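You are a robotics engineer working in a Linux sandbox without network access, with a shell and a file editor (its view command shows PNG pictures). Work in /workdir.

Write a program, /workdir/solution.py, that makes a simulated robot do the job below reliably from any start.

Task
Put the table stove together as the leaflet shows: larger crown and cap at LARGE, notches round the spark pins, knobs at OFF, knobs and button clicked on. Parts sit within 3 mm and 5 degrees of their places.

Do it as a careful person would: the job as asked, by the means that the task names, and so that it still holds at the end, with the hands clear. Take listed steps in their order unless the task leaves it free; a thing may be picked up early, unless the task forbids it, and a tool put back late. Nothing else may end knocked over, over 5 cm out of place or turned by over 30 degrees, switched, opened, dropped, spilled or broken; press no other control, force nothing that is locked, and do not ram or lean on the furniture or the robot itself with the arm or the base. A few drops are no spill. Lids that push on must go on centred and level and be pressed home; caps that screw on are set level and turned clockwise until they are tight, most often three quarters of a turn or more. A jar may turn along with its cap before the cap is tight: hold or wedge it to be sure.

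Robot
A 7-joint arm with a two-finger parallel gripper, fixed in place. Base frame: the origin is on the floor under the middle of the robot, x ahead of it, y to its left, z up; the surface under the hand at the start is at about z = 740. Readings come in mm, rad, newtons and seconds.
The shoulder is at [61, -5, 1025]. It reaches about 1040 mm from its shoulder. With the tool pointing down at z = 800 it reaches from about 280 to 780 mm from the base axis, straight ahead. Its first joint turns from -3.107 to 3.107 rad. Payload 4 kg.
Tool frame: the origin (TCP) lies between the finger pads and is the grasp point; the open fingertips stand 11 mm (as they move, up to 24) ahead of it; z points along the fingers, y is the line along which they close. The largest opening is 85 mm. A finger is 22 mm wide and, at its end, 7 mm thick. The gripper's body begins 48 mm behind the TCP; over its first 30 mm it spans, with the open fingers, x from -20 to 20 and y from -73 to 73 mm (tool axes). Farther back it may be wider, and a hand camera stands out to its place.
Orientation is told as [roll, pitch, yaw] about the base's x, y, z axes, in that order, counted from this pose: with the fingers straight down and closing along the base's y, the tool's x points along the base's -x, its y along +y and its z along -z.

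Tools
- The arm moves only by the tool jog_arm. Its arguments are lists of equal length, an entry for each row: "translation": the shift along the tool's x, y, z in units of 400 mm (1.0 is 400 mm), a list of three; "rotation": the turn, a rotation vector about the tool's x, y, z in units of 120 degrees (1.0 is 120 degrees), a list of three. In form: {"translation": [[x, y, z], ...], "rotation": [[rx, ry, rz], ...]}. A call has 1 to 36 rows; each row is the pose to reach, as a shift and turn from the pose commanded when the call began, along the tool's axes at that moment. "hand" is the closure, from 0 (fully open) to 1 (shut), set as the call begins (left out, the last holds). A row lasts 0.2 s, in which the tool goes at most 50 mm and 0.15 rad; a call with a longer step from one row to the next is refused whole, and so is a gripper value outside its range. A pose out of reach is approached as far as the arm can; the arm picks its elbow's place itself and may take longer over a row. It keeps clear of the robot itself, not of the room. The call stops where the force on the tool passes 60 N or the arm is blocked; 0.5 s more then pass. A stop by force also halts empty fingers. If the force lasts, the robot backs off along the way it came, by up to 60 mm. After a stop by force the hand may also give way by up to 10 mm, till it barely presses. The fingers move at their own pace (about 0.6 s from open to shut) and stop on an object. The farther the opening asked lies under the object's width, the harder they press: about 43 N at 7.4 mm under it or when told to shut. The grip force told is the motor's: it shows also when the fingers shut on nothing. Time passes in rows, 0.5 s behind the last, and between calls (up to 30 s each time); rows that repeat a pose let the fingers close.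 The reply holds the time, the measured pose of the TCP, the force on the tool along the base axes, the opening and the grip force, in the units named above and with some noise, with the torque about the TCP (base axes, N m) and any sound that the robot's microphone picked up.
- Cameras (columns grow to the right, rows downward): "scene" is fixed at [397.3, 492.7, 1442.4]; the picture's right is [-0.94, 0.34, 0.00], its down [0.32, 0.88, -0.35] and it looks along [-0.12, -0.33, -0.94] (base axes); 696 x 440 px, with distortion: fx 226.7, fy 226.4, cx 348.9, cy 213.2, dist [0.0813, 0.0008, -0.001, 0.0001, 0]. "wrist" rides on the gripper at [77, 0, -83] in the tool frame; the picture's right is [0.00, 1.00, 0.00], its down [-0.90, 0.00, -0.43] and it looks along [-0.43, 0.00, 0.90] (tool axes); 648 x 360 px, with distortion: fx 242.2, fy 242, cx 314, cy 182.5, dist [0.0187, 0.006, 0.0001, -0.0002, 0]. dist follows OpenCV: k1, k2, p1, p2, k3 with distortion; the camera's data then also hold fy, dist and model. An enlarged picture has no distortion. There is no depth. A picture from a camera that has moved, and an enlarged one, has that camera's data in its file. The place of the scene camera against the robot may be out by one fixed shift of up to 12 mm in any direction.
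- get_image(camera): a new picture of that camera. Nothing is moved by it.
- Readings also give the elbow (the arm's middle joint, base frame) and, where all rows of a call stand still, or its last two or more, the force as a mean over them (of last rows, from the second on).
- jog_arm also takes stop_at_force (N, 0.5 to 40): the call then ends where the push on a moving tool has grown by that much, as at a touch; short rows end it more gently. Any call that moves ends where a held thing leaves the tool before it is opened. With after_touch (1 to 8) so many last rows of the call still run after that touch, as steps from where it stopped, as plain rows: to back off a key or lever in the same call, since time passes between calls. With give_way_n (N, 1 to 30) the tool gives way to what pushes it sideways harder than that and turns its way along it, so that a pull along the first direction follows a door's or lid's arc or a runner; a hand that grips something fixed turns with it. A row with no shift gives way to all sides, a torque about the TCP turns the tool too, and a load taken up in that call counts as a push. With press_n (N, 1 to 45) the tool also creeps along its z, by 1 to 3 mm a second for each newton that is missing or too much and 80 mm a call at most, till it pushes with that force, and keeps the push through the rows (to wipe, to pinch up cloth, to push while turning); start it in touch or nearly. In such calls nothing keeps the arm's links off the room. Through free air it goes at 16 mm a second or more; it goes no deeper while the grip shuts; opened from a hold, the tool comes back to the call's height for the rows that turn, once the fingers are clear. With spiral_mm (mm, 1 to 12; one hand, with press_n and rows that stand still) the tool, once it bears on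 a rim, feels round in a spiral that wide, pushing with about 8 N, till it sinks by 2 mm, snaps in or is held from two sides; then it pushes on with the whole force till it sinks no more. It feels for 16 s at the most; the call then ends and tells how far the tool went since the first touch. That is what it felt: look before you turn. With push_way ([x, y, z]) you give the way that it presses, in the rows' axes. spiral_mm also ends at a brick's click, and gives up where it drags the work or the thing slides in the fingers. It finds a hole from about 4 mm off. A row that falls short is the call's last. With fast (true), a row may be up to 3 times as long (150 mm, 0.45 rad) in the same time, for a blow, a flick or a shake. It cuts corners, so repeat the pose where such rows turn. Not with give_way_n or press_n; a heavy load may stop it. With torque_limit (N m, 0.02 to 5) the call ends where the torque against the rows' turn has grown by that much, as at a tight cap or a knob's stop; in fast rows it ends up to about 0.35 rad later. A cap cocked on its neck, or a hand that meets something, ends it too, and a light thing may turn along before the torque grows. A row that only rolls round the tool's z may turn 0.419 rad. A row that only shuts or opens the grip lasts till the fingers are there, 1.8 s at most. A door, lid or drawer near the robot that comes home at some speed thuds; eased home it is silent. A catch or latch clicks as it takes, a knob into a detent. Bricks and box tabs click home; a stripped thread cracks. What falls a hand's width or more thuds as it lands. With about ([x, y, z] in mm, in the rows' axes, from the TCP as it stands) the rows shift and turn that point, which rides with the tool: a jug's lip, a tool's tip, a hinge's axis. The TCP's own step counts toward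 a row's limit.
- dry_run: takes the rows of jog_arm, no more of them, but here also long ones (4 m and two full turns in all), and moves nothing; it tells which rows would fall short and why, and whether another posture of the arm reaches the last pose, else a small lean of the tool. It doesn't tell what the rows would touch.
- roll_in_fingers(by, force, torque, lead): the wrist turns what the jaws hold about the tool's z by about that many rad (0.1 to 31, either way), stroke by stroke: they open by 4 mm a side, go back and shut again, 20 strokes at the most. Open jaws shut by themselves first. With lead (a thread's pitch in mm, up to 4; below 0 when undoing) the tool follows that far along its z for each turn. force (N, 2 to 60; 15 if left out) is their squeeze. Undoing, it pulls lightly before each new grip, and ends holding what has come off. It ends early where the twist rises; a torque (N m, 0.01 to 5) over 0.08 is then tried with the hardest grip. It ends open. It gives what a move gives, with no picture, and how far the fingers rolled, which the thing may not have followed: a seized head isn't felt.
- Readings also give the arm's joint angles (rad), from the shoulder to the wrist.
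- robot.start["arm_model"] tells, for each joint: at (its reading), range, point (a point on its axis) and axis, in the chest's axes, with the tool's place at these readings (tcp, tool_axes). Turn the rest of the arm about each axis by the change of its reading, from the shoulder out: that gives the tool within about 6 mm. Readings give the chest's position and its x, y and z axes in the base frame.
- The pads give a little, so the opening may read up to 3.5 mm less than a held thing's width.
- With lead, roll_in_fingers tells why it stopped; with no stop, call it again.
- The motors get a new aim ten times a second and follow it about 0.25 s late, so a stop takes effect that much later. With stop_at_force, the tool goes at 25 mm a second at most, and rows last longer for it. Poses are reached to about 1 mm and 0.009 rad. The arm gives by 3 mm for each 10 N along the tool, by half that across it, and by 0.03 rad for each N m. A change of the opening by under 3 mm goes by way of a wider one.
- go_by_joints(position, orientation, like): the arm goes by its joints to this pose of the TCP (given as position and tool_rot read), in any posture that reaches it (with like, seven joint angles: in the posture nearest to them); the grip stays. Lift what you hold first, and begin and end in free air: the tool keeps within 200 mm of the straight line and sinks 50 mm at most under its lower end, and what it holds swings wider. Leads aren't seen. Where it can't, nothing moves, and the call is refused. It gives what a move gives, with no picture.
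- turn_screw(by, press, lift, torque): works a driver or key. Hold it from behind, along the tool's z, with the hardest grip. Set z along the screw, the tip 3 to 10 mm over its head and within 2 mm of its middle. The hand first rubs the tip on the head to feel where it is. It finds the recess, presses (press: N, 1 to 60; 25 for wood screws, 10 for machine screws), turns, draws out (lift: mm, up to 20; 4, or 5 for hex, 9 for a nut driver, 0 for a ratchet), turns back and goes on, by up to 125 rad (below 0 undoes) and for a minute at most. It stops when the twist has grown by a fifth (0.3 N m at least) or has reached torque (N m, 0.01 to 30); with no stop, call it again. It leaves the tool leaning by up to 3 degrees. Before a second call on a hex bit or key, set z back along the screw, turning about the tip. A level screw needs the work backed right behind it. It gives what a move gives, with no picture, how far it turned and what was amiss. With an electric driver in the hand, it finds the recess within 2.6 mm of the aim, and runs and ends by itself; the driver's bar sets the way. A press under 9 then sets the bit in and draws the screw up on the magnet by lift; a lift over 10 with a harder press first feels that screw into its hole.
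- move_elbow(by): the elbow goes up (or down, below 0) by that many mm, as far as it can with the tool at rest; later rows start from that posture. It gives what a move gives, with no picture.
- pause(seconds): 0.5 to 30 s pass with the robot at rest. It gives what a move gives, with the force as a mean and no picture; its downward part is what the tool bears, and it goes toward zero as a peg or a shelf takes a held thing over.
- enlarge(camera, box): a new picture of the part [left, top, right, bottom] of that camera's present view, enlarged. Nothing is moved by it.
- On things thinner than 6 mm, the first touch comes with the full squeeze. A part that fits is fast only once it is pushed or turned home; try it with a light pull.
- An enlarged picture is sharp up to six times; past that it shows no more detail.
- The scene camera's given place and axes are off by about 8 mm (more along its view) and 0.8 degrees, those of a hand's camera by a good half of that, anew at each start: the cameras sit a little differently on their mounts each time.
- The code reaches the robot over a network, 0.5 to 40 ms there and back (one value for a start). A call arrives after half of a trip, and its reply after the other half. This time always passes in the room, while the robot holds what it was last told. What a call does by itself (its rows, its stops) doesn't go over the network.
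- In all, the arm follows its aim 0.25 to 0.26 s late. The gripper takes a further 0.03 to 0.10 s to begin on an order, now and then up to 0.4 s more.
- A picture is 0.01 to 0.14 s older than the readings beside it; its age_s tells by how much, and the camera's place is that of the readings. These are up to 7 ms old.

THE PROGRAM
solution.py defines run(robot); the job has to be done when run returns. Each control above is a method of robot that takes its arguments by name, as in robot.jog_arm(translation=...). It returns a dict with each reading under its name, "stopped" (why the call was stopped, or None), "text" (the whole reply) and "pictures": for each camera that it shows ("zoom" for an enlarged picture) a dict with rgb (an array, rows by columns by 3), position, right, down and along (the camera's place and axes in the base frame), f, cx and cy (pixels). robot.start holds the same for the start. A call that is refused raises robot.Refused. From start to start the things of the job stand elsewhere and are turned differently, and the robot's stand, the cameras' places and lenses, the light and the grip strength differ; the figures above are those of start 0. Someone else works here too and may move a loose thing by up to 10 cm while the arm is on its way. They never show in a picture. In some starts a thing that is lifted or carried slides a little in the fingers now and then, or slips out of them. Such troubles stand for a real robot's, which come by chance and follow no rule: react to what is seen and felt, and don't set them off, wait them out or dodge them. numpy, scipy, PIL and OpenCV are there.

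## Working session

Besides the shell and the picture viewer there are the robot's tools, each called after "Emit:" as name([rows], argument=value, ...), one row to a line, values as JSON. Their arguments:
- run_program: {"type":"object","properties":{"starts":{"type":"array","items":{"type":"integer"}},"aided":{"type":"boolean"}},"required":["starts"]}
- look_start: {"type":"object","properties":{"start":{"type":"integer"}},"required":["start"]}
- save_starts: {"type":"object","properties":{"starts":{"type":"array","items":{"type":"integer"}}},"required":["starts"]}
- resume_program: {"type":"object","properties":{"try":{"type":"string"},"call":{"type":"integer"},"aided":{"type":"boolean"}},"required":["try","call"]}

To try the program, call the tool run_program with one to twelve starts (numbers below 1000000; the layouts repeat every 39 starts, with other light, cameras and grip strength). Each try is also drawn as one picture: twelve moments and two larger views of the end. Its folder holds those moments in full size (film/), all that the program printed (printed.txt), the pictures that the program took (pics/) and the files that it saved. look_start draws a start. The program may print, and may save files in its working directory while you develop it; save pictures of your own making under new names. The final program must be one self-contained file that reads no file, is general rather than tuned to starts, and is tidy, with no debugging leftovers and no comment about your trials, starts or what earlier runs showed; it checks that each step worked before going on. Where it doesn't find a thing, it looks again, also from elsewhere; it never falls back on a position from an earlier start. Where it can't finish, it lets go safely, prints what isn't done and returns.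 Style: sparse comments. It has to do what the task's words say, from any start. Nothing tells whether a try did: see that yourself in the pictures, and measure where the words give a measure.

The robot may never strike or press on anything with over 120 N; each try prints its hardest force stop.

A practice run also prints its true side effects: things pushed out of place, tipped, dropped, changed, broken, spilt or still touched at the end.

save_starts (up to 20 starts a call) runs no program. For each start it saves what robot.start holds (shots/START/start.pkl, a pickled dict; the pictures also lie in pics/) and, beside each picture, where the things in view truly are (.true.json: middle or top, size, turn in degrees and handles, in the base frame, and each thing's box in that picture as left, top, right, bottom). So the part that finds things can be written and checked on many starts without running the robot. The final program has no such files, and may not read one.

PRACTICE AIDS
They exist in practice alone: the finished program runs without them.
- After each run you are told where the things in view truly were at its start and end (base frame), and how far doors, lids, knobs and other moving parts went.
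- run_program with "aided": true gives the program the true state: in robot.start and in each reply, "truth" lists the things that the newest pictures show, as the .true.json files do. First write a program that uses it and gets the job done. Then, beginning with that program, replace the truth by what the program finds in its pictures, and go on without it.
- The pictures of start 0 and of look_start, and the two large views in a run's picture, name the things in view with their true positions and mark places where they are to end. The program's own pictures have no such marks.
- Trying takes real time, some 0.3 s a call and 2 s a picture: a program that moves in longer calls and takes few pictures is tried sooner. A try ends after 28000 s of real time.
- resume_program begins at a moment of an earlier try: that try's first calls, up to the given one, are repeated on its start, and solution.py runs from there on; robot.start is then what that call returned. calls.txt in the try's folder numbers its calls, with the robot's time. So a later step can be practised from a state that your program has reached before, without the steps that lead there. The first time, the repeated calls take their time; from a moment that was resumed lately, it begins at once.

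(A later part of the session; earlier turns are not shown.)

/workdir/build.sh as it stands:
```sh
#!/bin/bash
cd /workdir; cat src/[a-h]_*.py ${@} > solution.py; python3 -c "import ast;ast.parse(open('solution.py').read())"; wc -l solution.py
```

```bash
cd /workdir; grep -h "stray3" runs/02[3-7]*/log.txt | awk '{ $1=""; print }' | sed -E 's/sight.*\] lean/lean/' | sort | uniq | awk '{print}' | cut -c1-120 | grep -v button | head -120
```

```text
 stray3 drip pan score 0.78 lean 0.1 TRUE d=[ 0.7 -0.3 -1. ] yaw -0 tilt 0
 stray3 drip pan score 0.79 lean 0.1 TRUE d=[ 1. -0.3 -0.4] yaw 0 tilt 0
 stray3 drip pan score 0.79 lean 0.1 TRUE d=[1.3 0.3 0. ] yaw -0 tilt 0
 stray3 drip pan score 0.82 lean 0.2 TRUE d=[1.4 0.2 0.1] yaw -0 tilt 0
 stray3 knob bezel score 0.23 lean 15.3 TRUE d=[ -3.7 -14.8 25.8] yaw -0 tilt 7
 stray3 knob bezel score 0.64 lean 1.1 TRUE d=[ 1. -0.3 0.9] yaw 0 tilt 0
 stray3 knob bezel score 0.75 lean 1.3 TRUE d=[-0.1 0.4 0.7] yaw 0 tilt 0
 stray3 knob bezel score 0.76 lean 0.9 TRUE d=[-0.4 1.1 0.8] yaw -0 tilt 0
 stray3 knob bezel score 0.76 lean 1.3 TRUE d=[0.2 0.5 0.6] yaw 0 tilt 0
 stray3 knob bezel score 0.76 lean 8.7 TRUE d=[-0.4 -0.7 -0. ] yaw 0 tilt 7
 stray3 knob bezel score 0.79 lean 0.5 TRUE d=[-0.6 -0.7 0.1] yaw 0 tilt 0
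 stray3 knob bezel score 0.79 lean 0.8 TRUE d=[ 0.3 -0.3 1.6] yaw 0 tilt 0
 stray3 knob bezel score 0.81 lean 1.0 TRUE d=[ 0.8 -0.7 1.1] yaw -0 tilt 0
 stray3 knob bezel score 0.81 lean 8.8 TRUE d=[ 0.1 -1.1 0.3] yaw -0 tilt 8
 stray3 knob bezel score 0.82 lean 0.9 TRUE d=[ 0.8 -0.4 0.7] yaw -0 tilt 0
 stray3 knob bezel score 0.82 lean 1.1 TRUE d=[ 0.3 -1.3 0.6] yaw 0 tilt 0
 stray3 knob bezel score 0.82 lean 14.1 TRUE d=[ 0.2 -0.6 -0.9] yaw 0 tilt 15
 stray3 knob bezel score 0.83 lean 9.0 TRUE d=[ 0.1 -1. 0. ] yaw 0 tilt 8
 stray3 knob bezel score 0.84 lean 0.8 TRUE d=[-0.6 0.8 1.1] yaw 0 tilt 0
 stray3 knob bezel score 0.85 lean 0.2 TRUE d=[-0. -0.4 -0.1] yaw -0 tilt 0
 stray3 knob bezel score 0.85 lean 0.2 TRUE d=[-0.1 -0. -0.5] yaw -0 tilt 0
 stray3 knob bezel score 0.85 lean 1.0 TRUE d=[ 0.1 -1.2 1.1] yaw 0 tilt 0
 stray3 knob bezel score 0.88 lean 0.9 TRUE d=[ 0.5 -0.5 0.7] yaw -0 tilt 0
 stray3 knob score 0.07 lean 14.1 TRUE d=[ 84.7 -188.1 109.3] yaw -11 tilt 90
 stray3 knob score 0.19 lean 25.9 TRUE d=[-0.9 -1.3 2.5] yaw 89 tilt 90
 stray3 knob score 0.21 lean 16.3 TRUE d=[ 14.5 -13.8 27.7] yaw -122 tilt 0
 stray3 knob score 0.21 lean 17.2 TRUE d=[ 14.3 -14.2 28. ] yaw 15 tilt 0
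 stray3 knob score 0.22 lean 15.7 TRUE d=[ 15.4 -11.9 29.2] yaw -148 tilt 0
 stray3 knob score 0.22 lean 17.5 TRUE d=[ 13.6 -13.7 26.1] yaw 17 tilt 0
 stray3 knob score 0.63 lean 0.4 TRUE d=[ 0.8 -0.6 -0.4] yaw -0 tilt 0
 stray3 knob score 0.64 lean 0.1 TRUE d=[ 0.9 0.7 -0.4] yaw 1 tilt 0
 stray3 knob score 0.64 lean 0.1 TRUE d=[ 0.9 0.8 -0.6] yaw 1 tilt 0
 stray3 knob score 0.65 lean 0.1 TRUE d=[ 0.7 -0.3 -0.7] yaw -0 tilt 0
 stray3 knob score 0.65 lean 0.3 TRUE d=[ 0.5 0.6 -0.9] yaw -0 tilt 0
 stray3 knob score 0.66 lean 0.0 TRUE d=[ 1. 0.7 -0.5] yaw 0 tilt 0
 stray3 knob score 0.66 lean 0.1 TRUE d=[ 0.7 -0.4 -0.8] yaw -0 tilt 0
 stray3 knob score 0.66 lean 0.1 TRUE d=[ 1. 0.7 -0.6] yaw 0 tilt 0
 stray3 knob score 0.66 lean 0.3 TRUE d=[ 0.3 0.4 -1. ] yaw 0 tilt 0
 stray3 knob score 0.67 lean 0.0 TRUE d=[ 0.6 -0.3 -0.6] yaw -0 tilt 0
 stray3 knob score 0.67 lean 0.1 TRUE d=[ 0.6 -0.4 -0.8] yaw -0 tilt 0
 stray3 knob score 0.67 lean 0.1 TRUE d=[ 0.6 -0.4 -0.8] yaw 0 tilt 0
 stray3 knob score 0.67 lean 0.1 TRUE d=[ 1.1 0.8 -0.6] yaw 0 tilt 0
 stray3 knob score 0.68 lean 0.1 TRUE d=[ 0.7 -0.3 -0.6] yaw 0 tilt 0
 stray3 knob score 0.72 lean 0.1 TRUE d=[ 0.1 -0.1 -1.1] yaw -0 tilt 0
 stray3 knob score 0.87 lean 0.1 TRUE d=[-0.4 0.1 0.2] yaw -0 tilt 0
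 stray3 knob score 0.92 lean 0.1 TRUE d=[0.6 0.6 0.1] yaw -1 tilt 0
 stray3 large cap score 0.00 lean 11.9 TRUE d=[-61.3 -33.6 8.5] yaw -0 tilt 0
 stray3 large cap score 0.00 lean 17.9 TRUE d=[-254.8 -237.4 -99.2] yaw -0 tilt 0
 stray3 large cap score 0.00 lean 19.1 TRUE d=[-111.4 47.9 14.6] yaw -0 tilt 0
 stray3 large cap score 0.00 lean 22.6 TRUE d=[ 74.3 -163. 12.2] yaw 0 tilt 0
 stray3 large cap score 0.00 lean 22.9 TRUE d=[ 75.9 -171.5 20.3] yaw -0 tilt 0
 stray3 large cap score 0.00 lean 23.6 TRUE d=[-124.7 -165.8 21.9] yaw -0 tilt 0
 stray3 large cap score 0.00 lean 23.7 TRUE d=[-121.2 155.2 6.9] yaw -0 tilt 0
 stray3 large cap score 0.00 lean 23.7 TRUE d=[198.6 428.2 30.5] yaw 0 tilt 0
 stray3 large cap score 0.00 lean 25.0 TRUE d=[-246.1 143.6 -42.4] yaw 0 tilt 0
 stray3 large cap score 0.00 lean 3.0 TRUE d=[-257.7 118.3 -94.9] yaw 0 tilt 0
 stray3 large cap score 0.00 lean 3.2 TRUE d=[-99.7 27.8 12.5] yaw -0 tilt 0
 stray3 large cap score 0.00 lean 34.8 TRUE d=[ -65.1 -172.4 14.8] yaw 0 tilt 0
 stray3 large cap score 0.00 lean 38.8 TRUE d=[-247.7 160.6 -78.7] yaw 0 tilt 0
 stray3 large cap score 0.00 lean 41.5 TRUE d=[-285.5 53.1 -50.8] yaw -0 tilt 0
 stray3 large cap score 0.00 lean 5.8 TRUE d=[-103.9 17.1 -4.7] yaw 0 tilt 0
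 stray3 large cap score 0.00 lean 9.5 TRUE d=[-241.7 132.4 -61.2] yaw 0 tilt 0
 stray3 large cap score 0.05 lean 23.8 TRUE d=[-169.3 -7.7 -102.6] yaw 0 tilt 0
 stray3 large cap score 0.07 lean 14.5 TRUE d=[-229. 146.2 5.5] yaw 0 tilt 0
 stray3 large cap score 0.08 lean 20.5 TRUE d=[-310.9 41.7 -101.1] yaw 0 tilt 0
 stray3 large cap score 0.10 lean 10.2 TRUE d=[-277.7 106.7 13. ] yaw 0 tilt 0
 stray3 large cap score 0.11 lean 17.9 TRUE d=[-264.3 -159.6 -93.8] yaw -0 tilt 0
 stray3 large cap score 0.11 lean 29.0 TRUE d=[17.4 26.9 46.7] yaw -0 tilt 0
 stray3 large cap score 0.11 lean 29.1 TRUE d=[ 6.9 66.2 28.8] yaw -0 tilt 0
 stray3 large cap score 0.11 lean 6.5 TRUE d=[-249.6 -183.3 -85.2] yaw -0 tilt 0
 stray3 large cap score 0.12 lean 13.7 TRUE d=[-31.4 44.8 7.9] yaw -0 tilt 0
 stray3 large cap score 0.12 lean 26.3 TRUE d=[-147.3 -5. -53.4] yaw -0 tilt 0
 stray3 large cap score 0.12 lean 27.6 TRUE d=[ 60.6 -135.7 -19.3] yaw 0 tilt 0
 stray3 large cap score 0.12 lean 7.8 TRUE d=[-4.6 -4.8 -9.9] yaw -0 tilt 0
 stray3 large cap score 0.13 lean 10.4 TRUE d=[ -2.1 2.1 -26.2] yaw -0 tilt 0
 stray3 large cap score 0.13 lean 13.5 TRUE d=[-121. -14.2 -18.8] yaw -0 tilt 0
 stray3 large cap score 0.13 lean 34.5 TRUE d=[-117. -10.6 -56.6] yaw -0 tilt 0
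 stray3 large cap score 0.13 lean 44.5 TRUE d=[-5.9 51.7 16.7] yaw 0 tilt 0
 stray3 large cap score 0.14 lean 25.1 TRUE d=[-7. 34.2 46.8] yaw 0 tilt 0
 stray3 large cap score 0.14 lean 8.0 TRUE d=[-129.2 12.9 -29.7] yaw -0 tilt 0
 stray3 large cap score 0.15 lean 18.3 TRUE d=[-124.7 15.8 -25.4] yaw -0 tilt 0
 stray3 large cap score 0.15 lean 35.9 TRUE d=[-119.1 9.5 -16.3] yaw -0 tilt 0
 stray3 large cap score 0.16 lean 13.4 TRUE d=[-129.4 -14.9 -34.9] yaw 0 tilt 0
 stray3 large cap score 0.16 lean 23.2 TRUE d=[-136.8 -6.6 -28.2] yaw 0 tilt 0
 stray3 large cap score 0.16 lean 24.6 TRUE d=[-127.8 -10.2 -21.7] yaw 0 tilt 0
 stray3 large cap score 0.16 lean 31.3 TRUE d=[-116.5 -6.2 4.3] yaw 0 tilt 0
 stray3 large cap score 0.16 lean 7.7 TRUE d=[-123.4 13.3 -18.5] yaw 0 tilt 0
 stray3 large cap score 0.17 lean 10.1 TRUE d=[-129.8 -17.4 -37.3] yaw -0 tilt 0
 stray3 large cap score 0.17 lean 13.4 TRUE d=[-122.8 -11.7 -11.8] yaw 0 tilt 0
 stray3 large cap score 0.17 lean 14.7 TRUE d=[-123.9 13.1 -15.1] yaw -0 tilt 0
 stray3 large cap score 0.17 lean 18.7 TRUE d=[-123.1 13.5 -10.3] yaw -0 tilt 0
 stray3 large cap score 0.17 lean 39.6 TRUE d=[-13.3 30.7 31.7] yaw 0 tilt 0
 stray3 large cap score 0.17 lean 6.5 TRUE d=[-2.6 -0.3 -6.9] yaw 0 tilt 0
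 stray3 large cap score 0.18 lean 13.6 TRUE d=[-129.3 -5.5 -33.9] yaw 0 tilt 0
 stray3 large cap score 0.18 lean 15.1 TRUE d=[-140.8 -4.2 -37.9] yaw 0 tilt 0
 stray3 large cap score 0.19 lean 30.0 TRUE d=[-138.2 -9.3 -41.6] yaw -0 tilt 0
 stray3 large cap score 0.19 lean 43.9 TRUE d=[ 19.4 -28.9 -14.2] yaw -0 tilt 0
 stray3 large cap score 0.20 lean 17.4 TRUE d=[-135.6 4.5 -48.3] yaw -0 tilt 0
 stray3 large cap score 0.20 lean 23.7 TRUE d=[-131.7 -14.6 -45.5] yaw -0 tilt 0
 stray3 large cap score 0.20 lean 31.6 TRUE d=[-134.4 -3.9 -33.9] yaw -0 tilt 0
 stray3 large cap score 0.21 lean 25.0 TRUE d=[-127. 14.9 -22.3] yaw 0 tilt 0
 stray3 large cap score 0.21 lean 26.5 TRUE d=[-135.7 -9.5 -37.9] yaw 0 tilt 0
 stray3 large cap score 0.21 lean 28.9 TRUE d=[-128.4 -8.2 -19.9] yaw -0 tilt 0
 stray3 large cap score 0.21 lean 47.4 TRUE d=[ 25.7 34. -23.4] yaw -0 tilt 0
 stray3 large cap score 0.22 lean 15.8 TRUE d=[-138.1 -7. -53.1] yaw -0 tilt 0
 stray3 large cap score 0.22 lean 31.9 TRUE d=[-132.7 -7.7 -27.7] yaw -0 tilt 0
 stray3 large cap score 0.23 lean 37.5 TRUE d=[-133.6 9.9 -29.7] yaw -0 tilt 0
 stray3 large cap score 0.23 lean 39.5 TRUE d=[-21.8 22.2 -1.4] yaw 0 tilt 0
 stray3 large cap score 0.24 lean 37.8 TRUE d=[-22. 20.7 -1.5] yaw -0 tilt 0
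 stray3 large cap score 0.27 lean 146.3 TRUE d=[-135.1 8.4 -28.4] yaw -0 tilt 0
 stray3 large cap score 0.36 lean 0.5 TRUE d=[ 0.5 -0.5 -1.1] yaw 0 tilt 0
 stray3 large cap score 0.38 lean 1.5 TRUE d=[ 0.8 -0.2 -0.3] yaw 0 tilt 0
 stray3 large cap score 0.40 lean 0.5 TRUE d=[ 0.6 0.3 -1.4] yaw -0 tilt 0
 stray3 large cap score 0.47 lean 0.6 TRUE d=[-0.2 -1. -0.6] yaw 0 tilt 0
 stray3 large cap score 0.47 lean 0.9 TRUE d=[-0.2 -1. -1. ] yaw 0 tilt 0
 stray3 large cap score 0.90 lean 0.5 TRUE d=[-0.4 0.5 -2.2] yaw 0 tilt 0
 stray3 large cap score 0.90 lean 0.5 TRUE d=[-0.7 0.5 -1.8] yaw 0 tilt 0
 stray3 large cap score 0.93 lean 171.2 TRUE d=[-0.5 0.2 -0.8] yaw -0 tilt 171
 stray3 large cap score 0.93 lean 171.4 TRUE d=[-0.5 0.1 -0.6] yaw -0 tilt 171
 stray3 large cap score 0.94 lean 171.3 TRUE d=[-0.5 0.2 -0.5] yaw 0 tilt 171
```

```bash
cd /workdir; ./build.sh src/x_dev.py; grep -c Dropper solution.py
```

```text
1733 solution.py
0
```

Emit:
run_program(starts=[100,101,102,103,104,105,106,107,108,109,110,111])

```text
start 100: the program ran to its end; ended at 460 s after 323 calls; force stops 0; side effects: none; picture: runs/028_start100/film.png
truly, at the start (base frame, mm): table stove middle [297.0, 484.0, 780.0], turned -46.0 degrees; drip pan middle [-134.0, 715.0, 751.0], turned -45.0 degrees; large notched crown middle [242.0, 821.0, 750.0], turned 39.0 degrees; large flame cap middle [82.0, 686.0, 750.0], turned -45.0 degrees; square pan support middle [10.0, 826.0, 767.0], turned -45.0 degrees; knob bezel middle [25.0, 619.0, 753.0], turned -45.0 degrees; drip pan middle [546.0, 65.0, 751.0], turned 86.0 degrees; small notched crown middle [560.0, 355.0, 754.0], turned 162.0 degrees; small flame cap middle [502.0, 266.0, 750.0], turned -45.0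 degrees; square pan support middle [702.0, 304.0, 766.0], turned 133.0 degrees; knob bezel middle [435.0, 209.0, 753.0], turned -45.0 degrees; pointer knob middle [-23.0, 668.0, 756.0], turned 5.0 degrees; pointer knob middle [347.0, 101.0, 752.0], turned 45.0 degrees; spark button middle [472.0, 158.0, 751.0], turned -12.0 degrees; small burner tray middle [552.0, 177.0, 745.0], turned -45.0 degrees; stove leaflet middle [497.0, 671.0, 873.0], turned -42.0 degrees
truly, at the end (base frame, mm): table stove middle [297.0, 484.0, 780.0], turned -46.0 degrees; drip pan middle [234.0, 577.0, 802.0], turned 9.0 degrees; large notched crown middle [235.0, 576.0, 813.0], turned -136.0 degrees; large flame cap middle [235.0, 577.0, 825.0], turned 29.0 degrees; square pan support middle [234.0, 576.0, 818.0], turned -46.0 degrees; knob bezel middle [144.0, 487.0, 797.0], turned 30.0 degrees; drip pan middle [389.0, 419.0, 802.0], turned 109.0 degrees; small notched crown middle [389.0, 420.0, 813.0], turned -136.0 degrees; small flame cap middle [389.0, 420.0, 825.0], turned 9.0 degrees; square pan support middle [388.0, 420.0, 818.0], turned 135.0 degrees; knob bezel middle [298.0, 331.0, 797.0], turned 8.0 degrees; pointer knob middle [144.0, 487.0, 813.0], turned -46.0 degrees; pointer knob middle [298.0, 330.0, 813.0], turned -45.0 degrees; spark button middle [221.0, 409.0, 805.0], turned 51.0 degrees; stove leaflet middle [497.0, 671.0, 873.0], turned -42.0 degrees
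Trying again: the small crown has moved.
The stove is put together.

start 101: the program ran to its end; ended at 416 s after 299 calls; force stops 0; side effects: none; picture: runs/028_start101/film.png
truly, at the start (base frame, mm): table stove middle [432.0, 27.0, 780.0], turned -90.0 degrees; drip pan middle [380.0, 492.0, 751.0], turned -89.0 degrees; large notched crown middle [606.0, 321.0, 754.0], turned 146.0 degrees; large flame cap middle [514.0, 320.0, 750.0], turned -89.0 degrees; square pan support middle [560.0, 471.0, 767.0], turned -89.0 degrees; knob bezel middle [426.0, 312.0, 753.0], turned -89.0 degrees; drip pan middle [361.0, -440.0, 751.0], turned -90.0 degrees; small notched crown middle [676.0, -272.0, 750.0], turned 77.0 degrees; small flame cap middle [567.0, -284.0, 750.0], turned 88.0 degrees; square pan support middle [541.0, -417.0, 767.0], turned -90.0 degrees; knob bezel middle [405.0, -260.0, 753.0], turned -90.0 degrees; pointer knob middle [270.0, 302.0, 752.0], turned 29.0 degrees; pointer knob middle [344.0, -277.0, 756.0], turned 145.0 degrees; spark button middle [327.0, -334.0, 751.0], turned 145.0 degrees; stove leaflet middle [735.0, 21.0, 873.0], turned -91.0 degrees
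truly, at the end (base frame, mm): table stove middle [432.0, 27.0, 780.0], turned -90.0 degrees; drip pan middle [451.0, 137.0, 802.0], turned -101.0 degrees; large notched crown middle [452.0, 137.0, 813.0], turned -180.0 degrees; large flame cap middle [452.0, 137.0, 825.0], turned -71.0 degrees; square pan support middle [452.0, 136.0, 818.0], turned -90.0 degrees; knob bezel middle [325.0, 137.0, 797.0], turned -59.0 degrees; drip pan middle [451.0, -82.0, 802.0], turned -64.0 degrees; small notched crown middle [451.0, -83.0, 813.0], turned -180.0 degrees; small flame cap middle [451.0, -81.0, 825.0], turned 79.0 degrees; square pan support middle [451.0, -83.0, 818.0], turned -90.0 degrees; knob bezel middle [324.0, -83.0, 797.0], turned -109.0 degrees; pointer knob middle [325.0, 137.0, 813.0], turned -91.0 degrees; pointer knob middle [325.0, -83.0, 813.0], turned -90.0 degrees; spark button middle [325.0, 27.0, 805.0], turned 155.0 degrees; stove leaflet middle [735.0, 21.0, 873.0], turned -91.0 degrees
The stove is put together.

start 102: the program ran to its end; ended at 484 s after 340 calls; force stops 0; side effects: none; picture: runs/028_start102/film.png
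truly, at the start (base frame, mm): table stove middle [585.0, 129.0, 780.0], turned -89.0 degrees; drip pan middle [461.0, 600.0, 751.0], turned -90.0 degrees; large notched crown middle [720.0, 437.0, 754.0], turned -151.0 degrees; large flame cap middle [611.0, 408.0, 750.0], turned -111.0 degrees; square pan support middle [638.0, 631.0, 766.0], turned 95.0 degrees; knob bezel middle [505.0, 420.0, 753.0], turned -90.0 degrees; drip pan middle [474.0, -336.0, 751.0], turned -75.0 degrees; small notched crown middle [699.0, -148.0, 754.0], turned 66.0 degrees; small flame cap middle [585.0, -147.0, 750.0], turned -118.0 degrees; square pan support middle [641.0, -317.0, 767.0], turned -90.0 degrees; knob bezel middle [505.0, -160.0, 753.0], turned -90.0 degrees; pointer knob middle [444.0, 484.0, 756.0], turned -167.0 degrees; pointer knob middle [446.0, -134.0, 756.0], turned -123.0 degrees; spark button middle [404.0, -191.0, 751.0], turned -67.0 degrees
truly, at the end (base frame, mm): table stove middle [585.0, 129.0, 780.0], turned -89.0 degrees; drip pan middle [603.0, 240.0, 802.0], turned -86.0 degrees; large notched crown middle [603.0, 240.0, 813.0], turned -179.0 degrees; large flame cap middle [603.0, 239.0, 825.0], turned -90.0 degrees; square pan support middle [604.0, 240.0, 818.0], turned -179.0 degrees; knob bezel middle [480.0, 16.0, 797.0], turned -89.0 degrees; drip pan middle [607.0, 19.0, 802.0], turned -91.0 degrees; small notched crown middle [608.0, 20.0, 813.0], turned -179.0 degrees; small flame cap middle [608.0, 21.0, 825.0], turned -115.0 degrees; square pan support middle [608.0, 20.0, 818.0], turned -89.0 degrees; knob bezel middle [475.0, 236.0, 797.0], turned -64.0 degrees; pointer knob middle [475.0, 237.0, 813.0], turned -88.0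 degrees; pointer knob middle [480.0, 17.0, 813.0], turned -89.0 degrees; spark button middle [478.0, 127.0, 805.0], turned -44.0 degrees; stove leaflet middle [909.0, 95.0, 873.0], turned -93.0 degrees
Trying again: the arm was stopped on its way: stopped in row 6: the held thing left the tool; the commanded pose is now the measured one.
The stove is put together.

start 103: the program ran to its end; ended at 500 s after 352 calls; force stops 0; side effects: none; picture: runs/028_start103/film.png
truly, at the start (base frame, mm): table stove middle [413.0, -24.0, 780.0], turned -92.0 degrees; drip pan middle [320.0, 443.0, 751.0], turned -89.0 degrees; large notched crown middle [547.0, 251.0, 754.0], turned -4.0 degrees; large flame cap middle [453.0, 260.0, 750.0], turned -129.0 degrees; square pan support middle [500.0, 424.0, 767.0], turned -89.0 degrees; knob bezel middle [367.0, 264.0, 753.0], turned -89.0 degrees; drip pan middle [311.0, -490.0, 751.0], turned -90.0 degrees; small notched crown middle [576.0, -296.0, 754.0], turned -2.0 degrees; small flame cap middle [419.0, -319.0, 750.0], turned 176.0 degrees; square pan support middle [503.0, -524.0, 766.0], turned -83.0 degrees; knob bezel middle [355.0, -310.0, 753.0], turned -90.0 degrees; pointer knob middle [278.0, 269.0, 756.0], turned -62.0 degrees; pointer knob middle [316.0, -370.0, 756.0], turned 147.0 degrees; spark button middle [256.0, -400.0, 751.0], turned 23.0 degrees; small burner tray middle [415.0, -415.0, 745.0], turned -90.0 degrees
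truly, at the end (base frame, mm): table stove middle [413.0, -24.0, 780.0], turned -92.0 degrees; drip pan middle [437.0, 86.0, 802.0], turned -113.0 degrees; large notched crown middle [437.0, 85.0, 813.0], turned 178.0 degrees; large flame cap middle [437.0, 84.0, 825.0], turned -124.0 degrees; square pan support middle [438.0, 86.0, 818.0], turned -92.0 degrees; knob bezel middle [310.0, 89.0, 797.0], turned -72.0 degrees; drip pan middle [430.0, -134.0, 802.0], turned -69.0 degrees; small notched crown middle [430.0, -135.0, 813.0], turned 178.0 degrees; small flame cap middle [430.0, -135.0, 825.0], turned 153.0 degrees; square pan support middle [430.0, -135.0, 818.0], turned -92.0 degrees; knob bezel middle [303.0, -130.0, 797.0], turned -122.0 degrees; pointer knob middle [310.0, 90.0, 813.0], turned -92.0 degrees; pointer knob middle [302.0, -130.0, 813.0], turned -92.0 degrees; spark button middle [306.0, -20.0, 805.0], turned 18.0 degrees; stove leaflet middle [733.0, -72.0, 873.0], turned -93.0 degrees
Trying again: the arm was stopped on its way: stopped in row 8: the held thing left the tool; the commanded pose is now the measured one.
Trying again: the spark button is not between the fingers.
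The stove is put together.

start 104: the program ran to its end; ended at 422 s after 309 calls; force stops 0; side effects: none; picture: runs/028_start104/film.png
truly, at the start (base frame, mm): table stove middle [402.0, 370.0, 780.0], turned -45.0 degrees; drip pan middle [60.0, 609.0, 751.0], turned 41.0 degrees; large notched crown middle [368.0, 762.0, 750.0], turned 59.0 degrees; large flame cap middle [244.0, 636.0, 750.0], turned 156.0 degrees; square pan support middle [151.0, 755.0, 767.0], turned -45.0 degrees; knob bezel middle [166.0, 548.0, 753.0], turned -45.0 degrees; drip pan middle [672.0, -21.0, 751.0], turned -45.0 degrees; small notched crown middle [751.0, 347.0, 750.0], turned -20.0 degrees; small flame cap middle [681.0, 260.0, 750.0], turned -64.0 degrees; square pan support middle [783.0, 123.0, 767.0], turned -45.0 degrees; knob bezel middle [576.0, 138.0, 753.0], turned -45.0 degrees; pointer knob middle [103.0, 496.0, 756.0], turned 8.0 degrees; pointer knob middle [509.0, 75.0, 756.0], turned -106.0 degrees; spark button middle [620.0, 101.0, 751.0], turned 46.0 degrees; small burner tray middle [693.0, 106.0, 745.0], turned -45.0 degrees
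truly, at the end (base frame, mm): table stove middle [402.0, 370.0, 780.0], turned -45.0 degrees; drip pan middle [338.0, 464.0, 802.0], turned 127.0 degrees; large notched crown middle [338.0, 462.0, 813.0], turned -136.0 degrees; large flame cap middle [337.0, 462.0, 825.0], turned -149.0 degrees; square pan support middle [339.0, 463.0, 818.0], turned -46.0 degrees; knob bezel middle [248.0, 373.0, 797.0], turned 21.0 degrees; drip pan middle [492.0, 306.0, 802.0], turned 8.0 degrees; small notched crown middle [492.0, 306.0, 813.0], turned -135.0 degrees; small flame cap middle [493.0, 306.0, 825.0], turned -30.0 degrees; square pan support middle [493.0, 306.0, 818.0], turned -45.0 degrees; knob bezel middle [402.0, 217.0, 797.0], turned -11.0 degrees; pointer knob middle [248.0, 374.0, 813.0], turned -46.0 degrees; pointer knob middle [403.0, 217.0, 813.0], turned -45.0 degrees; spark button middle [325.0, 295.0, 805.0], turned 90.0 degrees; stove leaflet middle [609.0, 621.0, 873.0], turned -42.0 degrees
Trying again: something is in the way at the drip pan.
The stove is put together.

start 105: the program ran to its end; ended at 435 s after 312 calls; force stops 0; side effects: none; picture: runs/028_start105/film.png
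truly, at the start (base frame, mm): table stove middle [397.0, 438.0, 780.0], turned -45.0 degrees; drip pan middle [-21.0, 667.0, 751.0], turned -98.0 degrees; large notched crown middle [285.0, 734.0, 754.0], turned 95.0 degrees; large flame cap middle [188.0, 651.0, 750.0], turned -45.0 degrees; square pan support middle [116.0, 791.0, 767.0], turned -45.0 degrees; knob bezel middle [131.0, 583.0, 753.0], turned -45.0 degrees; drip pan middle [637.0, 15.0, 751.0], turned -45.0 degrees; small notched crown middle [651.0, 298.0, 754.0], turned -70.0 degrees; small flame cap middle [608.0, 231.0, 750.0], turned -45.0 degrees; square pan support middle [748.0, 158.0, 767.0], turned -45.0 degrees; knob bezel middle [541.0, 173.0, 753.0], turned -45.0 degrees; pointer knob middle [93.0, 448.0, 752.0], turned -93.0 degrees; pointer knob middle [331.0, 209.0, 752.0], turned -146.0 degrees; spark button middle [458.0, 52.0, 747.0], turned -146.0 degrees; small burner tray middle [658.0, 141.0, 745.0], turned -45.0 degrees
truly, at the end (base frame, mm): table stove middle [397.0, 438.0, 780.0], turned -45.0 degrees; drip pan middle [333.0, 530.0, 802.0], turned -13.0 degrees; large notched crown middle [333.0, 530.0, 813.0], turned -135.0 degrees; large flame cap middle [334.0, 530.0, 825.0], turned 20.0 degrees; square pan support middle [333.0, 530.0, 818.0], turned -45.0 degrees; knob bezel middle [243.0, 440.0, 797.0], turned 22.0 degrees; drip pan middle [489.0, 374.0, 802.0], turned 20.0 degrees; small notched crown middle [489.0, 374.0, 813.0], turned -135.0 degrees; small flame cap middle [489.0, 375.0, 825.0], turned -1.0 degrees; square pan support middle [489.0, 375.0, 818.0], turned -45.0 degrees; knob bezel middle [399.0, 285.0, 797.0], turned -10.0 degrees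; pointer knob middle [243.0, 440.0, 813.0], turned -45.0 degrees; pointer knob middle [399.0, 285.0, 813.0], turned -45.0 degrees; spark button middle [321.0, 363.0, 805.0], turned -91.0 degrees; stove leaflet middle [579.0, 644.0, 873.0], turned -44.0 degrees
Trying again: the spark button has moved.
The stove is put together.

start 106: the program ran to its end; ended at 448 s after 303 calls; force stops 0; side effects: none; picture: runs/028_start106/film.png
truly, at the start (base frame, mm): table stove middle [452.0, 75.0, 780.0], turned -91.0 degrees; drip pan middle [361.0, 550.0, 751.0], turned -90.0 degrees; large notched crown middle [689.0, 370.0, 750.0], turned 11.0 degrees; large flame cap middle [499.0, 406.0, 750.0], turned -163.0 degrees; square pan support middle [532.0, 569.0, 766.0], turned 11.0 degrees; knob bezel middle [405.0, 370.0, 753.0], turned -90.0 degrees; drip pan middle [361.0, -390.0, 751.0], turned -90.0 degrees; small notched crown middle [667.0, -201.0, 750.0], turned -157.0 degrees; small flame cap middle [528.0, -199.0, 750.0], turned -175.0 degrees; square pan support middle [541.0, -367.0, 767.0], turned -90.0 degrees; knob bezel middle [405.0, -210.0, 753.0], turned -90.0 degrees; pointer knob middle [357.0, 449.0, 756.0], turned -27.0 degrees; pointer knob middle [314.0, -185.0, 756.0], turned 113.0 degrees; spark button middle [367.0, -303.0, 751.0], turned -145.0 degrees
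truly, at the end (base frame, mm): table stove middle [452.0, 75.0, 780.0], turned -91.0 degrees; drip pan middle [475.0, 185.0, 802.0], turned -42.0 degrees; large notched crown middle [474.0, 184.0, 813.0], turned 179.0 degrees; large flame cap middle [475.0, 185.0, 825.0], turned -145.0 degrees; square pan support middle [474.0, 184.0, 818.0], turned -1.0 degrees; knob bezel middle [346.0, 187.0, 797.0], turned -62.0 degrees; drip pan middle [470.0, -36.0, 802.0], turned -58.0 degrees; small notched crown middle [470.0, -36.0, 813.0], turned 179.0 degrees; small flame cap middle [471.0, -36.0, 825.0], turned 179.0 degrees; square pan support middle [471.0, -36.0, 818.0], turned -91.0 degrees; knob bezel middle [343.0, -33.0, 797.0], turned -103.0 degrees; pointer knob middle [347.0, 186.0, 813.0], turned -91.0 degrees; pointer knob middle [343.0, -34.0, 813.0], turned -91.0 degrees; spark button middle [345.0, 76.0, 805.0], turned -127.0 degrees; stove leaflet middle [772.0, 81.0, 873.0], turned -86.0 degrees
The stove is put together.

start 107: the program ran to its end; ended at 421 s after 300 calls; force stops 0; side effects: none; picture: runs/028_start107/film.png
truly, at the start (base frame, mm): table stove middle [375.0, 354.0, 780.0], turned -46.0 degrees; drip pan middle [-28.0, 609.0, 751.0], turned -45.0 degrees; large notched crown middle [253.0, 645.0, 754.0], turned -170.0 degrees; large flame cap middle [188.0, 580.0, 750.0], turned -45.0 degrees; square pan support middle [116.0, 720.0, 767.0], turned -45.0 degrees; knob bezel middle [131.0, 513.0, 753.0], turned -45.0 degrees; drip pan middle [637.0, -56.0, 751.0], turned -45.0 degrees; small notched crown middle [673.0, 225.0, 754.0], turned -100.0 degrees; small flame cap middle [608.0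, 160.0, 750.0], turned -45.0 degrees; square pan support middle [774.0, 65.0, 766.0], turned -51.0 degrees; knob bezel middle [541.0, 103.0, 753.0], turned -45.0 degrees; pointer knob middle [64.0, 386.0, 752.0], turned 115.0 degrees; pointer knob middle [450.0, 0.0, 752.0], turned 27.0 degrees; spark button middle [529.0, -16.0, 751.0], turned 106.0 degrees
truly, at the end (base frame, mm): table stove middle [375.0, 354.0, 780.0], turned -46.0 degrees; drip pan middle [314.0, 448.0, 802.0], turned -11.0 degrees; large notched crown middle [313.0, 447.0, 813.0], turned -136.0 degrees; large flame cap middle [314.0, 448.0, 825.0], turned 19.0 degrees; square pan support middle [314.0, 447.0, 818.0], turned -46.0 degrees; knob bezel middle [222.0, 359.0, 797.0], turned 19.0 degrees; drip pan middle [467.0, 289.0, 802.0], turned 17.0 degrees; small notched crown middle [467.0, 289.0, 813.0], turned -136.0 degrees; small flame cap middle [467.0, 288.0, 825.0], turned -10.0 degrees; square pan support middle [466.0, 290.0, 818.0], turned -46.0 degrees; knob bezel middle [375.0, 200.0, 797.0], turned -10.0 degrees; pointer knob middle [222.0, 359.0, 813.0], turned -46.0 degrees; pointer knob middle [375.0, 201.0, 813.0], turned -46.0 degrees; spark button middle [298.0, 280.0, 805.0], turned 160.0 degrees; stove leaflet middle [544.0, 642.0, 873.0], turned -46.0 degrees
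The stove is put together.

start 108: the program ran to its end; ended at 421 s after 297 calls; force stops 0; side effects: none; picture: runs/028_start108/film.png
truly, at the start (base frame, mm): table stove middle [445.0, 36.0, 780.0], turned -88.0 degrees; drip pan middle [299.0, 515.0, 751.0], turned -104.0 degrees; large notched crown middle [535.0, 327.0, 754.0], turned 145.0 degrees; large flame cap middle [443.0, 327.0, 750.0], turned -90.0 degrees; square pan support middle [491.0, 477.0, 767.0], turned -90.0 degrees; knob bezel middle [355.0, 320.0, 753.0], turned -90.0 degrees; drip pan middle [311.0, -440.0, 751.0], turned -90.0 degrees; small notched crown middle [574.0, -242.0, 754.0], turned 133.0 degrees; small flame cap middle [443.0, -267.0, 750.0], turned -90.0 degrees; square pan support middle [491.0, -417.0, 767.0], turned -90.0 degrees; knob bezel middle [355.0, -260.0, 753.0], turned -90.0 degrees; pointer knob middle [217.0, 387.0, 752.0], turned -177.0 degrees; pointer knob middle [232.0, -193.0, 752.0], turned 72.0 degrees; spark button middle [285.0, -321.0, 751.0], turned 178.0 degrees; stove leaflet middle [724.0, 29.0, 873.0], turned -91.0 degrees
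truly, at the end (base frame, mm): table stove middle [445.0, 36.0, 780.0], turned -88.0 degrees; drip pan middle [462.0, 145.0, 802.0], turned -113.0 degrees; large notched crown middle [462.0, 146.0, 813.0], turned -178.0 degrees; large flame cap middle [463.0, 146.0, 825.0], turned -68.0 degrees; square pan support middle [462.0, 145.0, 818.0], turned -88.0 degrees; knob bezel middle [342.0, -78.0, 797.0], turned -108.0 degrees; drip pan middle [468.0, -73.0, 802.0], turned -67.0 degrees; small notched crown middle [468.0, -74.0, 813.0], turned -178.0 degrees; small flame cap middle [468.0, -74.0, 825.0], turned -97.0 degrees; square pan support middle [469.0, -74.0, 818.0], turned -88.0 degrees; knob bezel middle [334.0, 141.0, 797.0], turned -58.0 degrees; pointer knob middle [335.0, 142.0, 813.0], turned -89.0 degrees; pointer knob middle [342.0, -78.0, 813.0], turned -88.0 degrees; spark button middle [338.0, 32.0, 805.0], turned -179.0 degrees; stove leaflet middle [724.0, 29.0, 873.0], turned -91.0 degrees
The stove is put together.

start 109: the program ran to its end; ended at 446 s after 317 calls; force stops 0; side effects: none; picture: runs/028_start109/film.png
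truly, at the start (base frame, mm): table stove middle [375.0, 417.0, 780.0], turned -45.0 degrees; drip pan middle [3.0, 656.0, 751.0], turned 31.0 degrees; large notched crown middle [264.0, 684.0, 754.0], turned 136.0 degrees; large flame cap middle [188.0, 651.0, 750.0], turned -45.0 degrees; square pan support middle [116.0, 791.0, 767.0], turned -45.0 degrees; knob bezel middle [131.0, 583.0, 753.0], turned -45.0 degrees; drip pan middle [637.0, 15.0, 751.0], turned -45.0 degrees; small notched crown middle [711.0, 374.0, 750.0], turned 87.0 degrees; small flame cap middle [672.0, 258.0, 750.0], turned -21.0 degrees; square pan support middle [804.0, 125.0, 766.0], turned 130.0 degrees; knob bezel middle [541.0, 173.0, 753.0], turned -45.0 degrees; pointer knob middle [11.0, 509.0, 752.0], turned -52.0 degrees; pointer knob middle [511.0, 71.0, 756.0], turned -57.0 degrees; spark button middle [595.0, 131.0, 751.0], turned 140.0 degrees; large burner tray middle [99.0, 700.0, 745.0], turned -45.0 degrees
truly, at the end (base frame, mm): table stove middle [375.0, 417.0, 780.0], turned -45.0 degrees; drip pan middle [312.0, 509.0, 802.0], turned 117.0 degrees; large notched crown middle [311.0, 508.0, 813.0], turned -135.0 degrees; large flame cap middle [312.0, 509.0, 825.0], turned 22.0 degrees; square pan support middle [311.0, 509.0, 818.0], turned -45.0 degrees; knob bezel middle [222.0, 419.0, 797.0], turned 20.0 degrees; drip pan middle [466.0, 353.0, 802.0], turned 22.0 degrees; small notched crown middle [466.0, 353.0, 813.0], turned -135.0 degrees; small flame cap middle [467.0, 353.0, 825.0], turned 23.0 degrees; square pan support middle [467.0, 354.0, 818.0], turned 136.0 degrees; knob bezel middle [376.0, 263.0, 797.0], turned -10.0 degrees; pointer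 knob middle [221.0, 419.0, 813.0], turned -45.0 degrees; pointer knob middle [377.0, 264.0, 813.0], turned -45.0 degrees; spark button middle [299.0, 341.0, 805.0], turned -167.0 degrees; stove leaflet middle [573.0, 624.0, 873.0], turned -51.0 degrees
Trying again: the pan support slipped out of the fingers.
The stove is put together.

start 110: the program ran to its end; ended at 453 s after 320 calls; force stops 0; side effects: none; picture: runs/028_start110/film.png
truly, at the start (base frame, mm): table stove middle [560.0, 130.0, 780.0], turned -90.0 degrees; drip pan middle [476.0, 583.0, 751.0], turned -92.0 degrees; large notched crown middle [672.0, 429.0, 754.0], turned 86.0 degrees; large flame cap middle [593.0, 427.0, 750.0], turned -90.0 degrees; square pan support middle [641.0, 577.0, 767.0], turned -90.0 degrees; knob bezel middle [505.0, 420.0, 753.0], turned -90.0 degrees; drip pan middle [461.0, -340.0, 751.0], turned -90.0 degrees; small notched crown middle [782.0, -209.0, 750.0], turned -4.0 degrees; small flame cap middle [593.0, -167.0, 750.0], turned -90.0 degrees; square pan support middle [630.0, -359.0, 766.0], turned -91.0 degrees; knob bezel middle [505.0, -160.0, 753.0], turned -90.0 degrees; pointer knob middle [373.0, 263.0, 752.0], turned -42.0 degrees; pointer knob middle [420.0, -135.0, 756.0], turned 80.0 degrees; spark button middle [450.0, -206.0, 751.0], turned -3.0 degrees; small burner tray middle [565.0, -265.0, 745.0], turned -90.0 degrees
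truly, at the end (base frame, mm): table stove middle [560.0, 130.0, 780.0], turned -90.0 degrees; drip pan middle [580.0, 239.0, 802.0], turned -93.0 degrees; large notched crown middle [581.0, 241.0, 813.0], turned -180.0 degrees; large flame cap middle [581.0, 240.0, 825.0], turned -69.0 degrees; square pan support middle [580.0, 240.0, 818.0], turned -90.0 degrees; knob bezel middle [453.0, 240.0, 797.0], turned -60.0 degrees; drip pan middle [580.0, 20.0, 802.0], turned -109.0 degrees; small notched crown middle [580.0, 20.0, 813.0], turned -179.0 degrees; small flame cap middle [580.0, 20.0, 825.0], turned -91.0 degrees; square pan support middle [581.0, 20.0, 818.0], turned -90.0 degrees; knob bezel middle [453.0, 20.0, 797.0], turned -91.0 degrees; pointer knob middle [453.0, 240.0, 813.0], turned -91.0 degrees; pointer knob middle [453.0, 20.0, 813.0], turned -90.0 degrees; spark button middle [453.0, 130.0, 805.0], turned 17.0 degrees
The stove is put together.

start 111: the program ran to its end; ended at 413 s after 297 calls; force stops 0; side effects: none; picture: runs/028_start111/film.png
truly, at the start (base frame, mm): table stove middle [339.0, 382.0, 780.0], turned -45.0 degrees; drip pan middle [-19.0, 607.0, 751.0], turned -90.0 degrees; large notched crown middle [237.0, 705.0, 754.0], turned -139.0 degrees; large flame cap middle [153.0, 613.0, 750.0], turned -48.0 degrees; square pan support middle [88.0, 757.0, 767.0], turned -48.0 degrees; knob bezel middle [92.0, 549.0, 753.0], turned -48.0 degrees; drip pan middle [602.0, -21.0, 751.0], turned -45.0 degrees; small notched crown middle [688.0, 325.0, 750.0], turned 165.0 degrees; small flame cap middle [588.0, 193.0, 750.0], turned 24.0 degrees; square pan support middle [713.0, 123.0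, 767.0], turned -45.0 degrees; knob bezel middle [506.0, 138.0, 753.0], turned -45.0 degrees; pointer knob middle [74.0, 388.0, 752.0], turned 179.0 degrees; pointer knob middle [447.0, 115.0, 756.0], turned 103.0 degrees; spark button middle [499.0, 64.0, 751.0], turned 133.0 degrees; stove leaflet middle [544.0, 583.0, 873.0], turned -42.0 degrees
truly, at the end (base frame, mm): table stove middle [339.0, 382.0, 780.0], turned -45.0 degrees; drip pan middle [276.0, 473.0, 802.0], turned -46.0 degrees; large notched crown middle [276.0, 474.0, 813.0], turned -135.0 degrees; large flame cap middle [276.0, 473.0, 825.0], turned 18.0 degrees; square pan support middle [276.0, 473.0, 818.0], turned -45.0 degrees; knob bezel middle [186.0, 383.0, 797.0], turned 26.0 degrees; drip pan middle [432.0, 318.0, 802.0], turned 20.0 degrees; small notched crown middle [432.0, 318.0, 813.0], turned -135.0 degrees; small flame cap middle [432.0, 317.0, 825.0], turned 69.0 degrees; square pan support middle [431.0, 318.0, 818.0], turned -45.0 degrees; knob bezel middle [342.0, 228.0, 797.0], turned -10.0 degrees; pointer knob middle [186.0, 384.0, 813.0], turned -45.0 degrees; pointer knob middle [342.0, 228.0, 813.0], turned -44.0 degrees; spark button middle [264.0, 306.0, 805.0], turned -171.0 degrees; stove leaflet middle [544.0, 583.0, 873.0], turned -42.0 degrees
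The stove is put together.
```

```bash
cd /workdir; cat runs/028_start102/printed.txt | cut -c1-300; grep -n ">>>" runs/028_start1*/log.txt | cut -c1-170 | grep -v "put together"; for s in 102 103; do n=$(grep -n "held thing left" runs/028_start$s/log.txt | head -1 | cut -d: -f1); sed -n "$((n-4)),$((n+22))p" runs/028_start$s/log.txt | cut -c1-190; echo; done
```

```text
Trying again: the arm was stopped on its way: stopped in row 6: the held thing left the tool; the commanded pose is now the measured one.
The stove is put together.
runs/028_start100/log.txt:112:>>> aside
runs/028_start100/log.txt:154:>>> Trying again: the small crown has moved.
runs/028_start100/log.txt:158:>>> search small crown level
runs/028_start102/log.txt:277:>>> Trying again: the arm was stopped on its way: stopped in row 6: the held thing left the tool; the commanded pose is now the measured one
runs/028_start102/log.txt:290:>>> search knob bezel stray
runs/028_start103/log.txt:117:>>> Trying again: the arm was stopped on its way: stopped in row 8: the held thing left the tool; the commanded pose is now the measured one
runs/028_start103/log.txt:121:>>> search large crown level
runs/028_start103/log.txt:446:>>> Trying again: the spark button is not between the fingers.
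runs/028_start103/log.txt:450:>>> search spark button level
runs/028_start104/log.txt:38:>>> Trying again: something is in the way at the drip pan.
runs/028_start104/log.txt:42:>>> search drip pan level
runs/028_start105/log.txt:383:>>> Trying again: the spark button has moved.
runs/028_start105/log.txt:387:>>> search spark button level
runs/028_start109/log.txt:217:>>> Trying again: the pan support slipped out of the fingers.
runs/028_start109/log.txt:221:>>> search pan support level
runs/028_start110/log.txt:382:>>> aside
200 pick<fill knob bezel score 0.83 sight 0.76 swell 0.0 [ 0.   0.   0.1  0.2 -0.  -0. ] [ 504.4 -158.6  750.8] lean 1.5 
200 pick<fill knob bezel score 0.84 sight 0.76 swell 0.0 [ 0.4  0.   0.5  0.2 -0.4  0. ] [ 504.7 -158.6  751.2] lean 1.6 
200 pick<fill knob bezel score 0.82 sight 0.76 swell 0.0 [ 0.   0.   0.1  0.2 -0.  -0. ] [ 504.4 -158.6  750.8] lean 1.4 
  201 jog {'translation': 2} [ 504.  -159.7  804.8] [-0.23  0.68  0.18  1.75 -0.17  0.73  0.49] [ 0.2 -0.1  0.3] 38.7 39.4 
  202 jog {'translation': 16} [497.4 -86.5 884.9] [-0.08  0.5   0.16  1.77 -0.1   0.88  0.39] [ 0.7 -0.1 -0.6] 27.7 0.0 stopped in row 6: the held thing left the tool; the commande
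>>> Trying again: the arm was stopped on its way: stopped in row 6: the held thing left the tool; the commanded pose is now the measured one.
  203 jog {'translation': 2} [497.4 -89.4 904.9] [-0.09  0.47  0.17  1.74 -0.09  0.93  0.38] [ 0.   0.4 -0.2] 27.7 0.0 
  204 jog {'translation': 5} [ 453.1  -81.  1014.4] [-0.01  0.19  0.24  1.76 -0.05  1.11  0.05] [ 0.   0.  -0.4] 27.7 0.0 
206 stray1 knob bezel score 0.33 sight 1.00 swell 0.0 [-0.1 -0.  -0.  -0.   0.1  0. ] [492.8  22.8 776. ] lean 47.3 
207 stray1 knob bezel score 0.88 sight 1.00 swell 0.0 [ 0. -0.  0. -0. -0. -0.] [499.3 -88.9 799. ] lean 2.0 
208 stray1 knob bezel score 0.52 sight 1.00 swell 0.0 [-0.1 -0.  -0.2 -0.2  0.1  0. ] [ 444.6 -137.9  739.9] lean 21.5 
209 stray1 knob bezel score 0.39 sight 0.78 swell 0.0 [-0.1 -0.1 -0.3 -0.3  1.5  0. ] [633.9  95.1 811. ] lean 50.2 
210 stray1 knob bezel score 0.33 sight 1.00 swell 0.0 [ 0.2  0.1  0.   0.1 -0.1 -0. ] [ 400.3 -185.8  744.6] lean 43.7 
  211 jog {'translation': 4} [437.6 -76.5 923.2] [-0.02  0.23  0.22  2.06 -0.09  0.69  0.09] [ 0.4 -0.4 -0.1] 27.7 0.0 
  213 jog {'translation': 12} [499.  -90.7 938.5] [-0.03  0.54  0.04  1.53  0.22  1.25  0.87] [0.3 0.3 0.1] 27.7 0.0 
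  215 jog {'translation': 19} [499.5 -88.7 939.2] [-0.07  0.58  0.45  1.51 -0.43  1.35 -0.58] [0.2 0.3 1. ] 27.7 0.0 
  216 jog {'translation': 2} [499.6 -88.5 939.1] [-0.06  0.56  0.47  1.53 -0.46  1.33 -0.64] [-0.6 -0.2  0.1] 27.7 0.0 
217 stray3 knob bezel score 0.85 sight 1.00 swell 0.0 [ 0.  -0.2 -2.6  1.1  0.9 -0. ] [499.4 -89.2 796.4] lean 1.0 
>>> search knob bezel stray
  218 jog {'translation': 11} [438.2 -77.6 921.3] [ 0.03  0.23  0.28  2.06 -0.11  0.69  0.12] [ 0.4 -0.4  0.3] 27.7 0.1 
  220 jog {'translation': 12} [499.1 -90.3 936.6] [0.01 0.54 0.09 1.54 0.19 1.23 0.89] [ 0.5 -0.5 -0.4] 27.7 0.0 
  222 jog {'translation': 19} [499.  -88.4 935.9] [-0.04  0.58  0.49  1.52 -0.46  1.35 -0.56] [-0.2  0.3  0.3] 27.7 0.1 
  223 jog {'translation': 2} [499.1 -88.2 935.9] [-0.02  0.58  0.54  1.55 -0.5   1.33 -0.61] [-0.3  0.   0.2] 27.7 0.0 
224 stray3 knob bezel score 0.87 sight 1.00 swell 0.0 [-0.1 -0.1 -0.4  0.2  0.3 -0. ] [499.2 -89.3 796. ] lean 1.0 
  225 jog {'translation': 4, 'hand': 0.38235294117647056} [499.1 -88.3 935.8] [-0.02  0.58  0.54  1.55 -0.5   1.33 -0.61] [-0.6  0.7  0.7] 52.2 0.1 
  226 jog {'translation': 18} [499.9 -89.5 887.5] [-0.12  0.52  0.09  1.71 -0.02  0.94  0.9 ] [-0.2  0.3 -0.3] 52.2 0.0 
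  227 jog {'translation': 3} [499.2 -88.9 867.9] [-0.17  0.54  0.02  1.76  0.    0.85  1.08] [-0.2 -0.7 -0.7] 52.2 0.0 

94 pick<fill large crown score 0.90 sight 0.83 swell 0.0 [ 0.  0.  0.  0. -0. -0.] [547.8 251.8 743.8] lean 0.6 
94 pick<fill large crown score 0.90 sight 0.83 swell 0.0 [ 0.1 -0.   0.1  0.  -0.  -0. ] [547.9 251.9 743.8] lean 0.6 
94 pick<fill large crown score 0.90 sight 0.83 swell 0.0 [ 0.  0.  0.  0. -0. -0.] [547.8 251.8 743.8] lean 0.6 
  95 jog {'translation': 2} [547.4 252.3 807.1] [ 0.41  0.82 -0.12  1.44  0.11  0.9   0.25] [-0.3  0.4 -0.3] 57.8 39.9 
  96 jog {'translation': 24} [535.4 233.8 880.5] [ 0.43  0.67 -0.04  1.45  0.03  1.02 -0.02] [0.4 1.1 0.2] 43.4 0.0 stopped in row 8: the held thing left the tool; the commande
>>> Trying again: the arm was stopped on its way: stopped in row 8: the held thing left the tool; the commanded pose is now the measured one.
  97 jog {'translation': 2} [534.7 233.6 900.3] [ 0.43  0.65 -0.05  1.43  0.03  1.06 -0.02] [-0.3  0.2 -0.4] 43.4 0.1 
  98 jog {'translation': 4} [479.  206.3 957.4] [ 0.41  0.35 -0.06  1.75  0.03  0.87 -0.02] [ 0.1 -0.3 -0.2] 43.4 0.2 
101 recognise<examine large crown score 0.98 sight 1.00 swell -0.1 [ 0.   0.   0.3  0.1  0.  -0.2] [512.7 273.2 743.4] lean 0.1 
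>>> search large crown level
  102 jog {'translation': 4} [460.4 241.9 877.5] [ 0.48  0.47 -0.08  1.87  0.06  0.64 -0.05] [-0.1  0.2  0.4] 43.4 0.1 
103 recognise<examine large crown score 1.00 sight 1.00 swell -0.1 [ 1.1 -0.3  0.1 -1.3 -4.4 -0.1] [513.  273.3 743.5] lean 0.6 
  104 jog {'translation': 4, 'hand': 0.1941176470588235} [460.5 241.8 877.7] [ 0.48  0.47 -0.08  1.87  0.06  0.64 -0.05] [-0.2  0.4  0.1] 68.5 0.1 
  105 jog {'translation': 4} [515.1 271.2 822.9] [ 0.46  0.76 -0.11  1.49  0.09  0.9   0.09] [-0.4 -0.2 -0.2] 68.5 0.1 
106 measure<approach large crown score 0.99 sight 1.00 swell -0.1 [ 0.   0.   0.1 -0.1 -0.7 -0. ] [513.  273.3 743.6] lean 0.1 
106 measure<approach large crown score 0.98 sight 1.00 swell -0.1 [-0.  0.  0. -0. -0.  0.] [513.  273.3 743.6] lean 0.1 
106 measure<approach large crown score 0.98 sight 1.00 swell -0.1 [-0.1 -0.1  0.2 -0.  -0.   0. ] [512.9 273.2 743.5] lean 0.0 
  107 jog {'translation': 2} [513.9 273.  817.8] [ 0.47  0.76 -0.11  1.51  0.1   0.87  0.08] [-0.4 -0.3  0.7] 68.5 0.1 
  108 jog {'translation': 9, 'stop_at_force': 4} [513.4 273.1 773.6] [ 0.48  0.83 -0.1   1.54  0.11  0.77  0.07] [-0.3  0.2 -0.5] 68.5 0.1 
  109 jog {'translation': 4, 'hand': 0.4882352941176471} [513.4 273.1 774. ] [ 0.48  0.83 -0.1   1.54  0.1   0.77  0.07] [ 0.2 -0.2  0.4] 57.8 39.6 
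110 pick<fill large crown score 0.93 sight 0.83 swell 0.0 [-0.9 -1.  -0.   0.  -0.  -0.4] [513.5 272.3 743.6] lean 0.1 
110 pick<fill large crown score 0.93 sight 0.83 swell 0.0 [-0.  0. -0. -0.  0.  0.] [513.5 272.2 743.5] lean 0.2 
110 pick<fill large crown score 0.93 sight 0.83 swell 0.0 [-0.1  0.  -0.1  0.   0.   0. ] [513.5 272.2 743.5] lean 0.1 
110 pick<fill large crown score 0.93 sight 0.83 swell 0.0 [-0.  0. -0. -0.  0. -0.] [513.5 272.2 743.5] lean 0.2 
  111 jog {'translation': 3} [512.5 272.9 802.6] [ 0.48  0.79 -0.11  1.53  0.1   0.83  0.07] [-0.3 -0.4 -0.6] 57.8 39.9 
  112 jog {'translation': 21} [461.  144.8 880.4] [ 0.64  0.49  0.41  1.84 -0.25  0.86 -1.42] [ 0.3 -0.7  0.1] 57.8 39.5 
  113 jog {'translation': 12} [435.7  84.2 867.8] [ 0.71  0.48  0.67  2.   -0.41  0.81 -2.1 ] [ 0.  -0.3 -0.9] 57.8 39.8 
```

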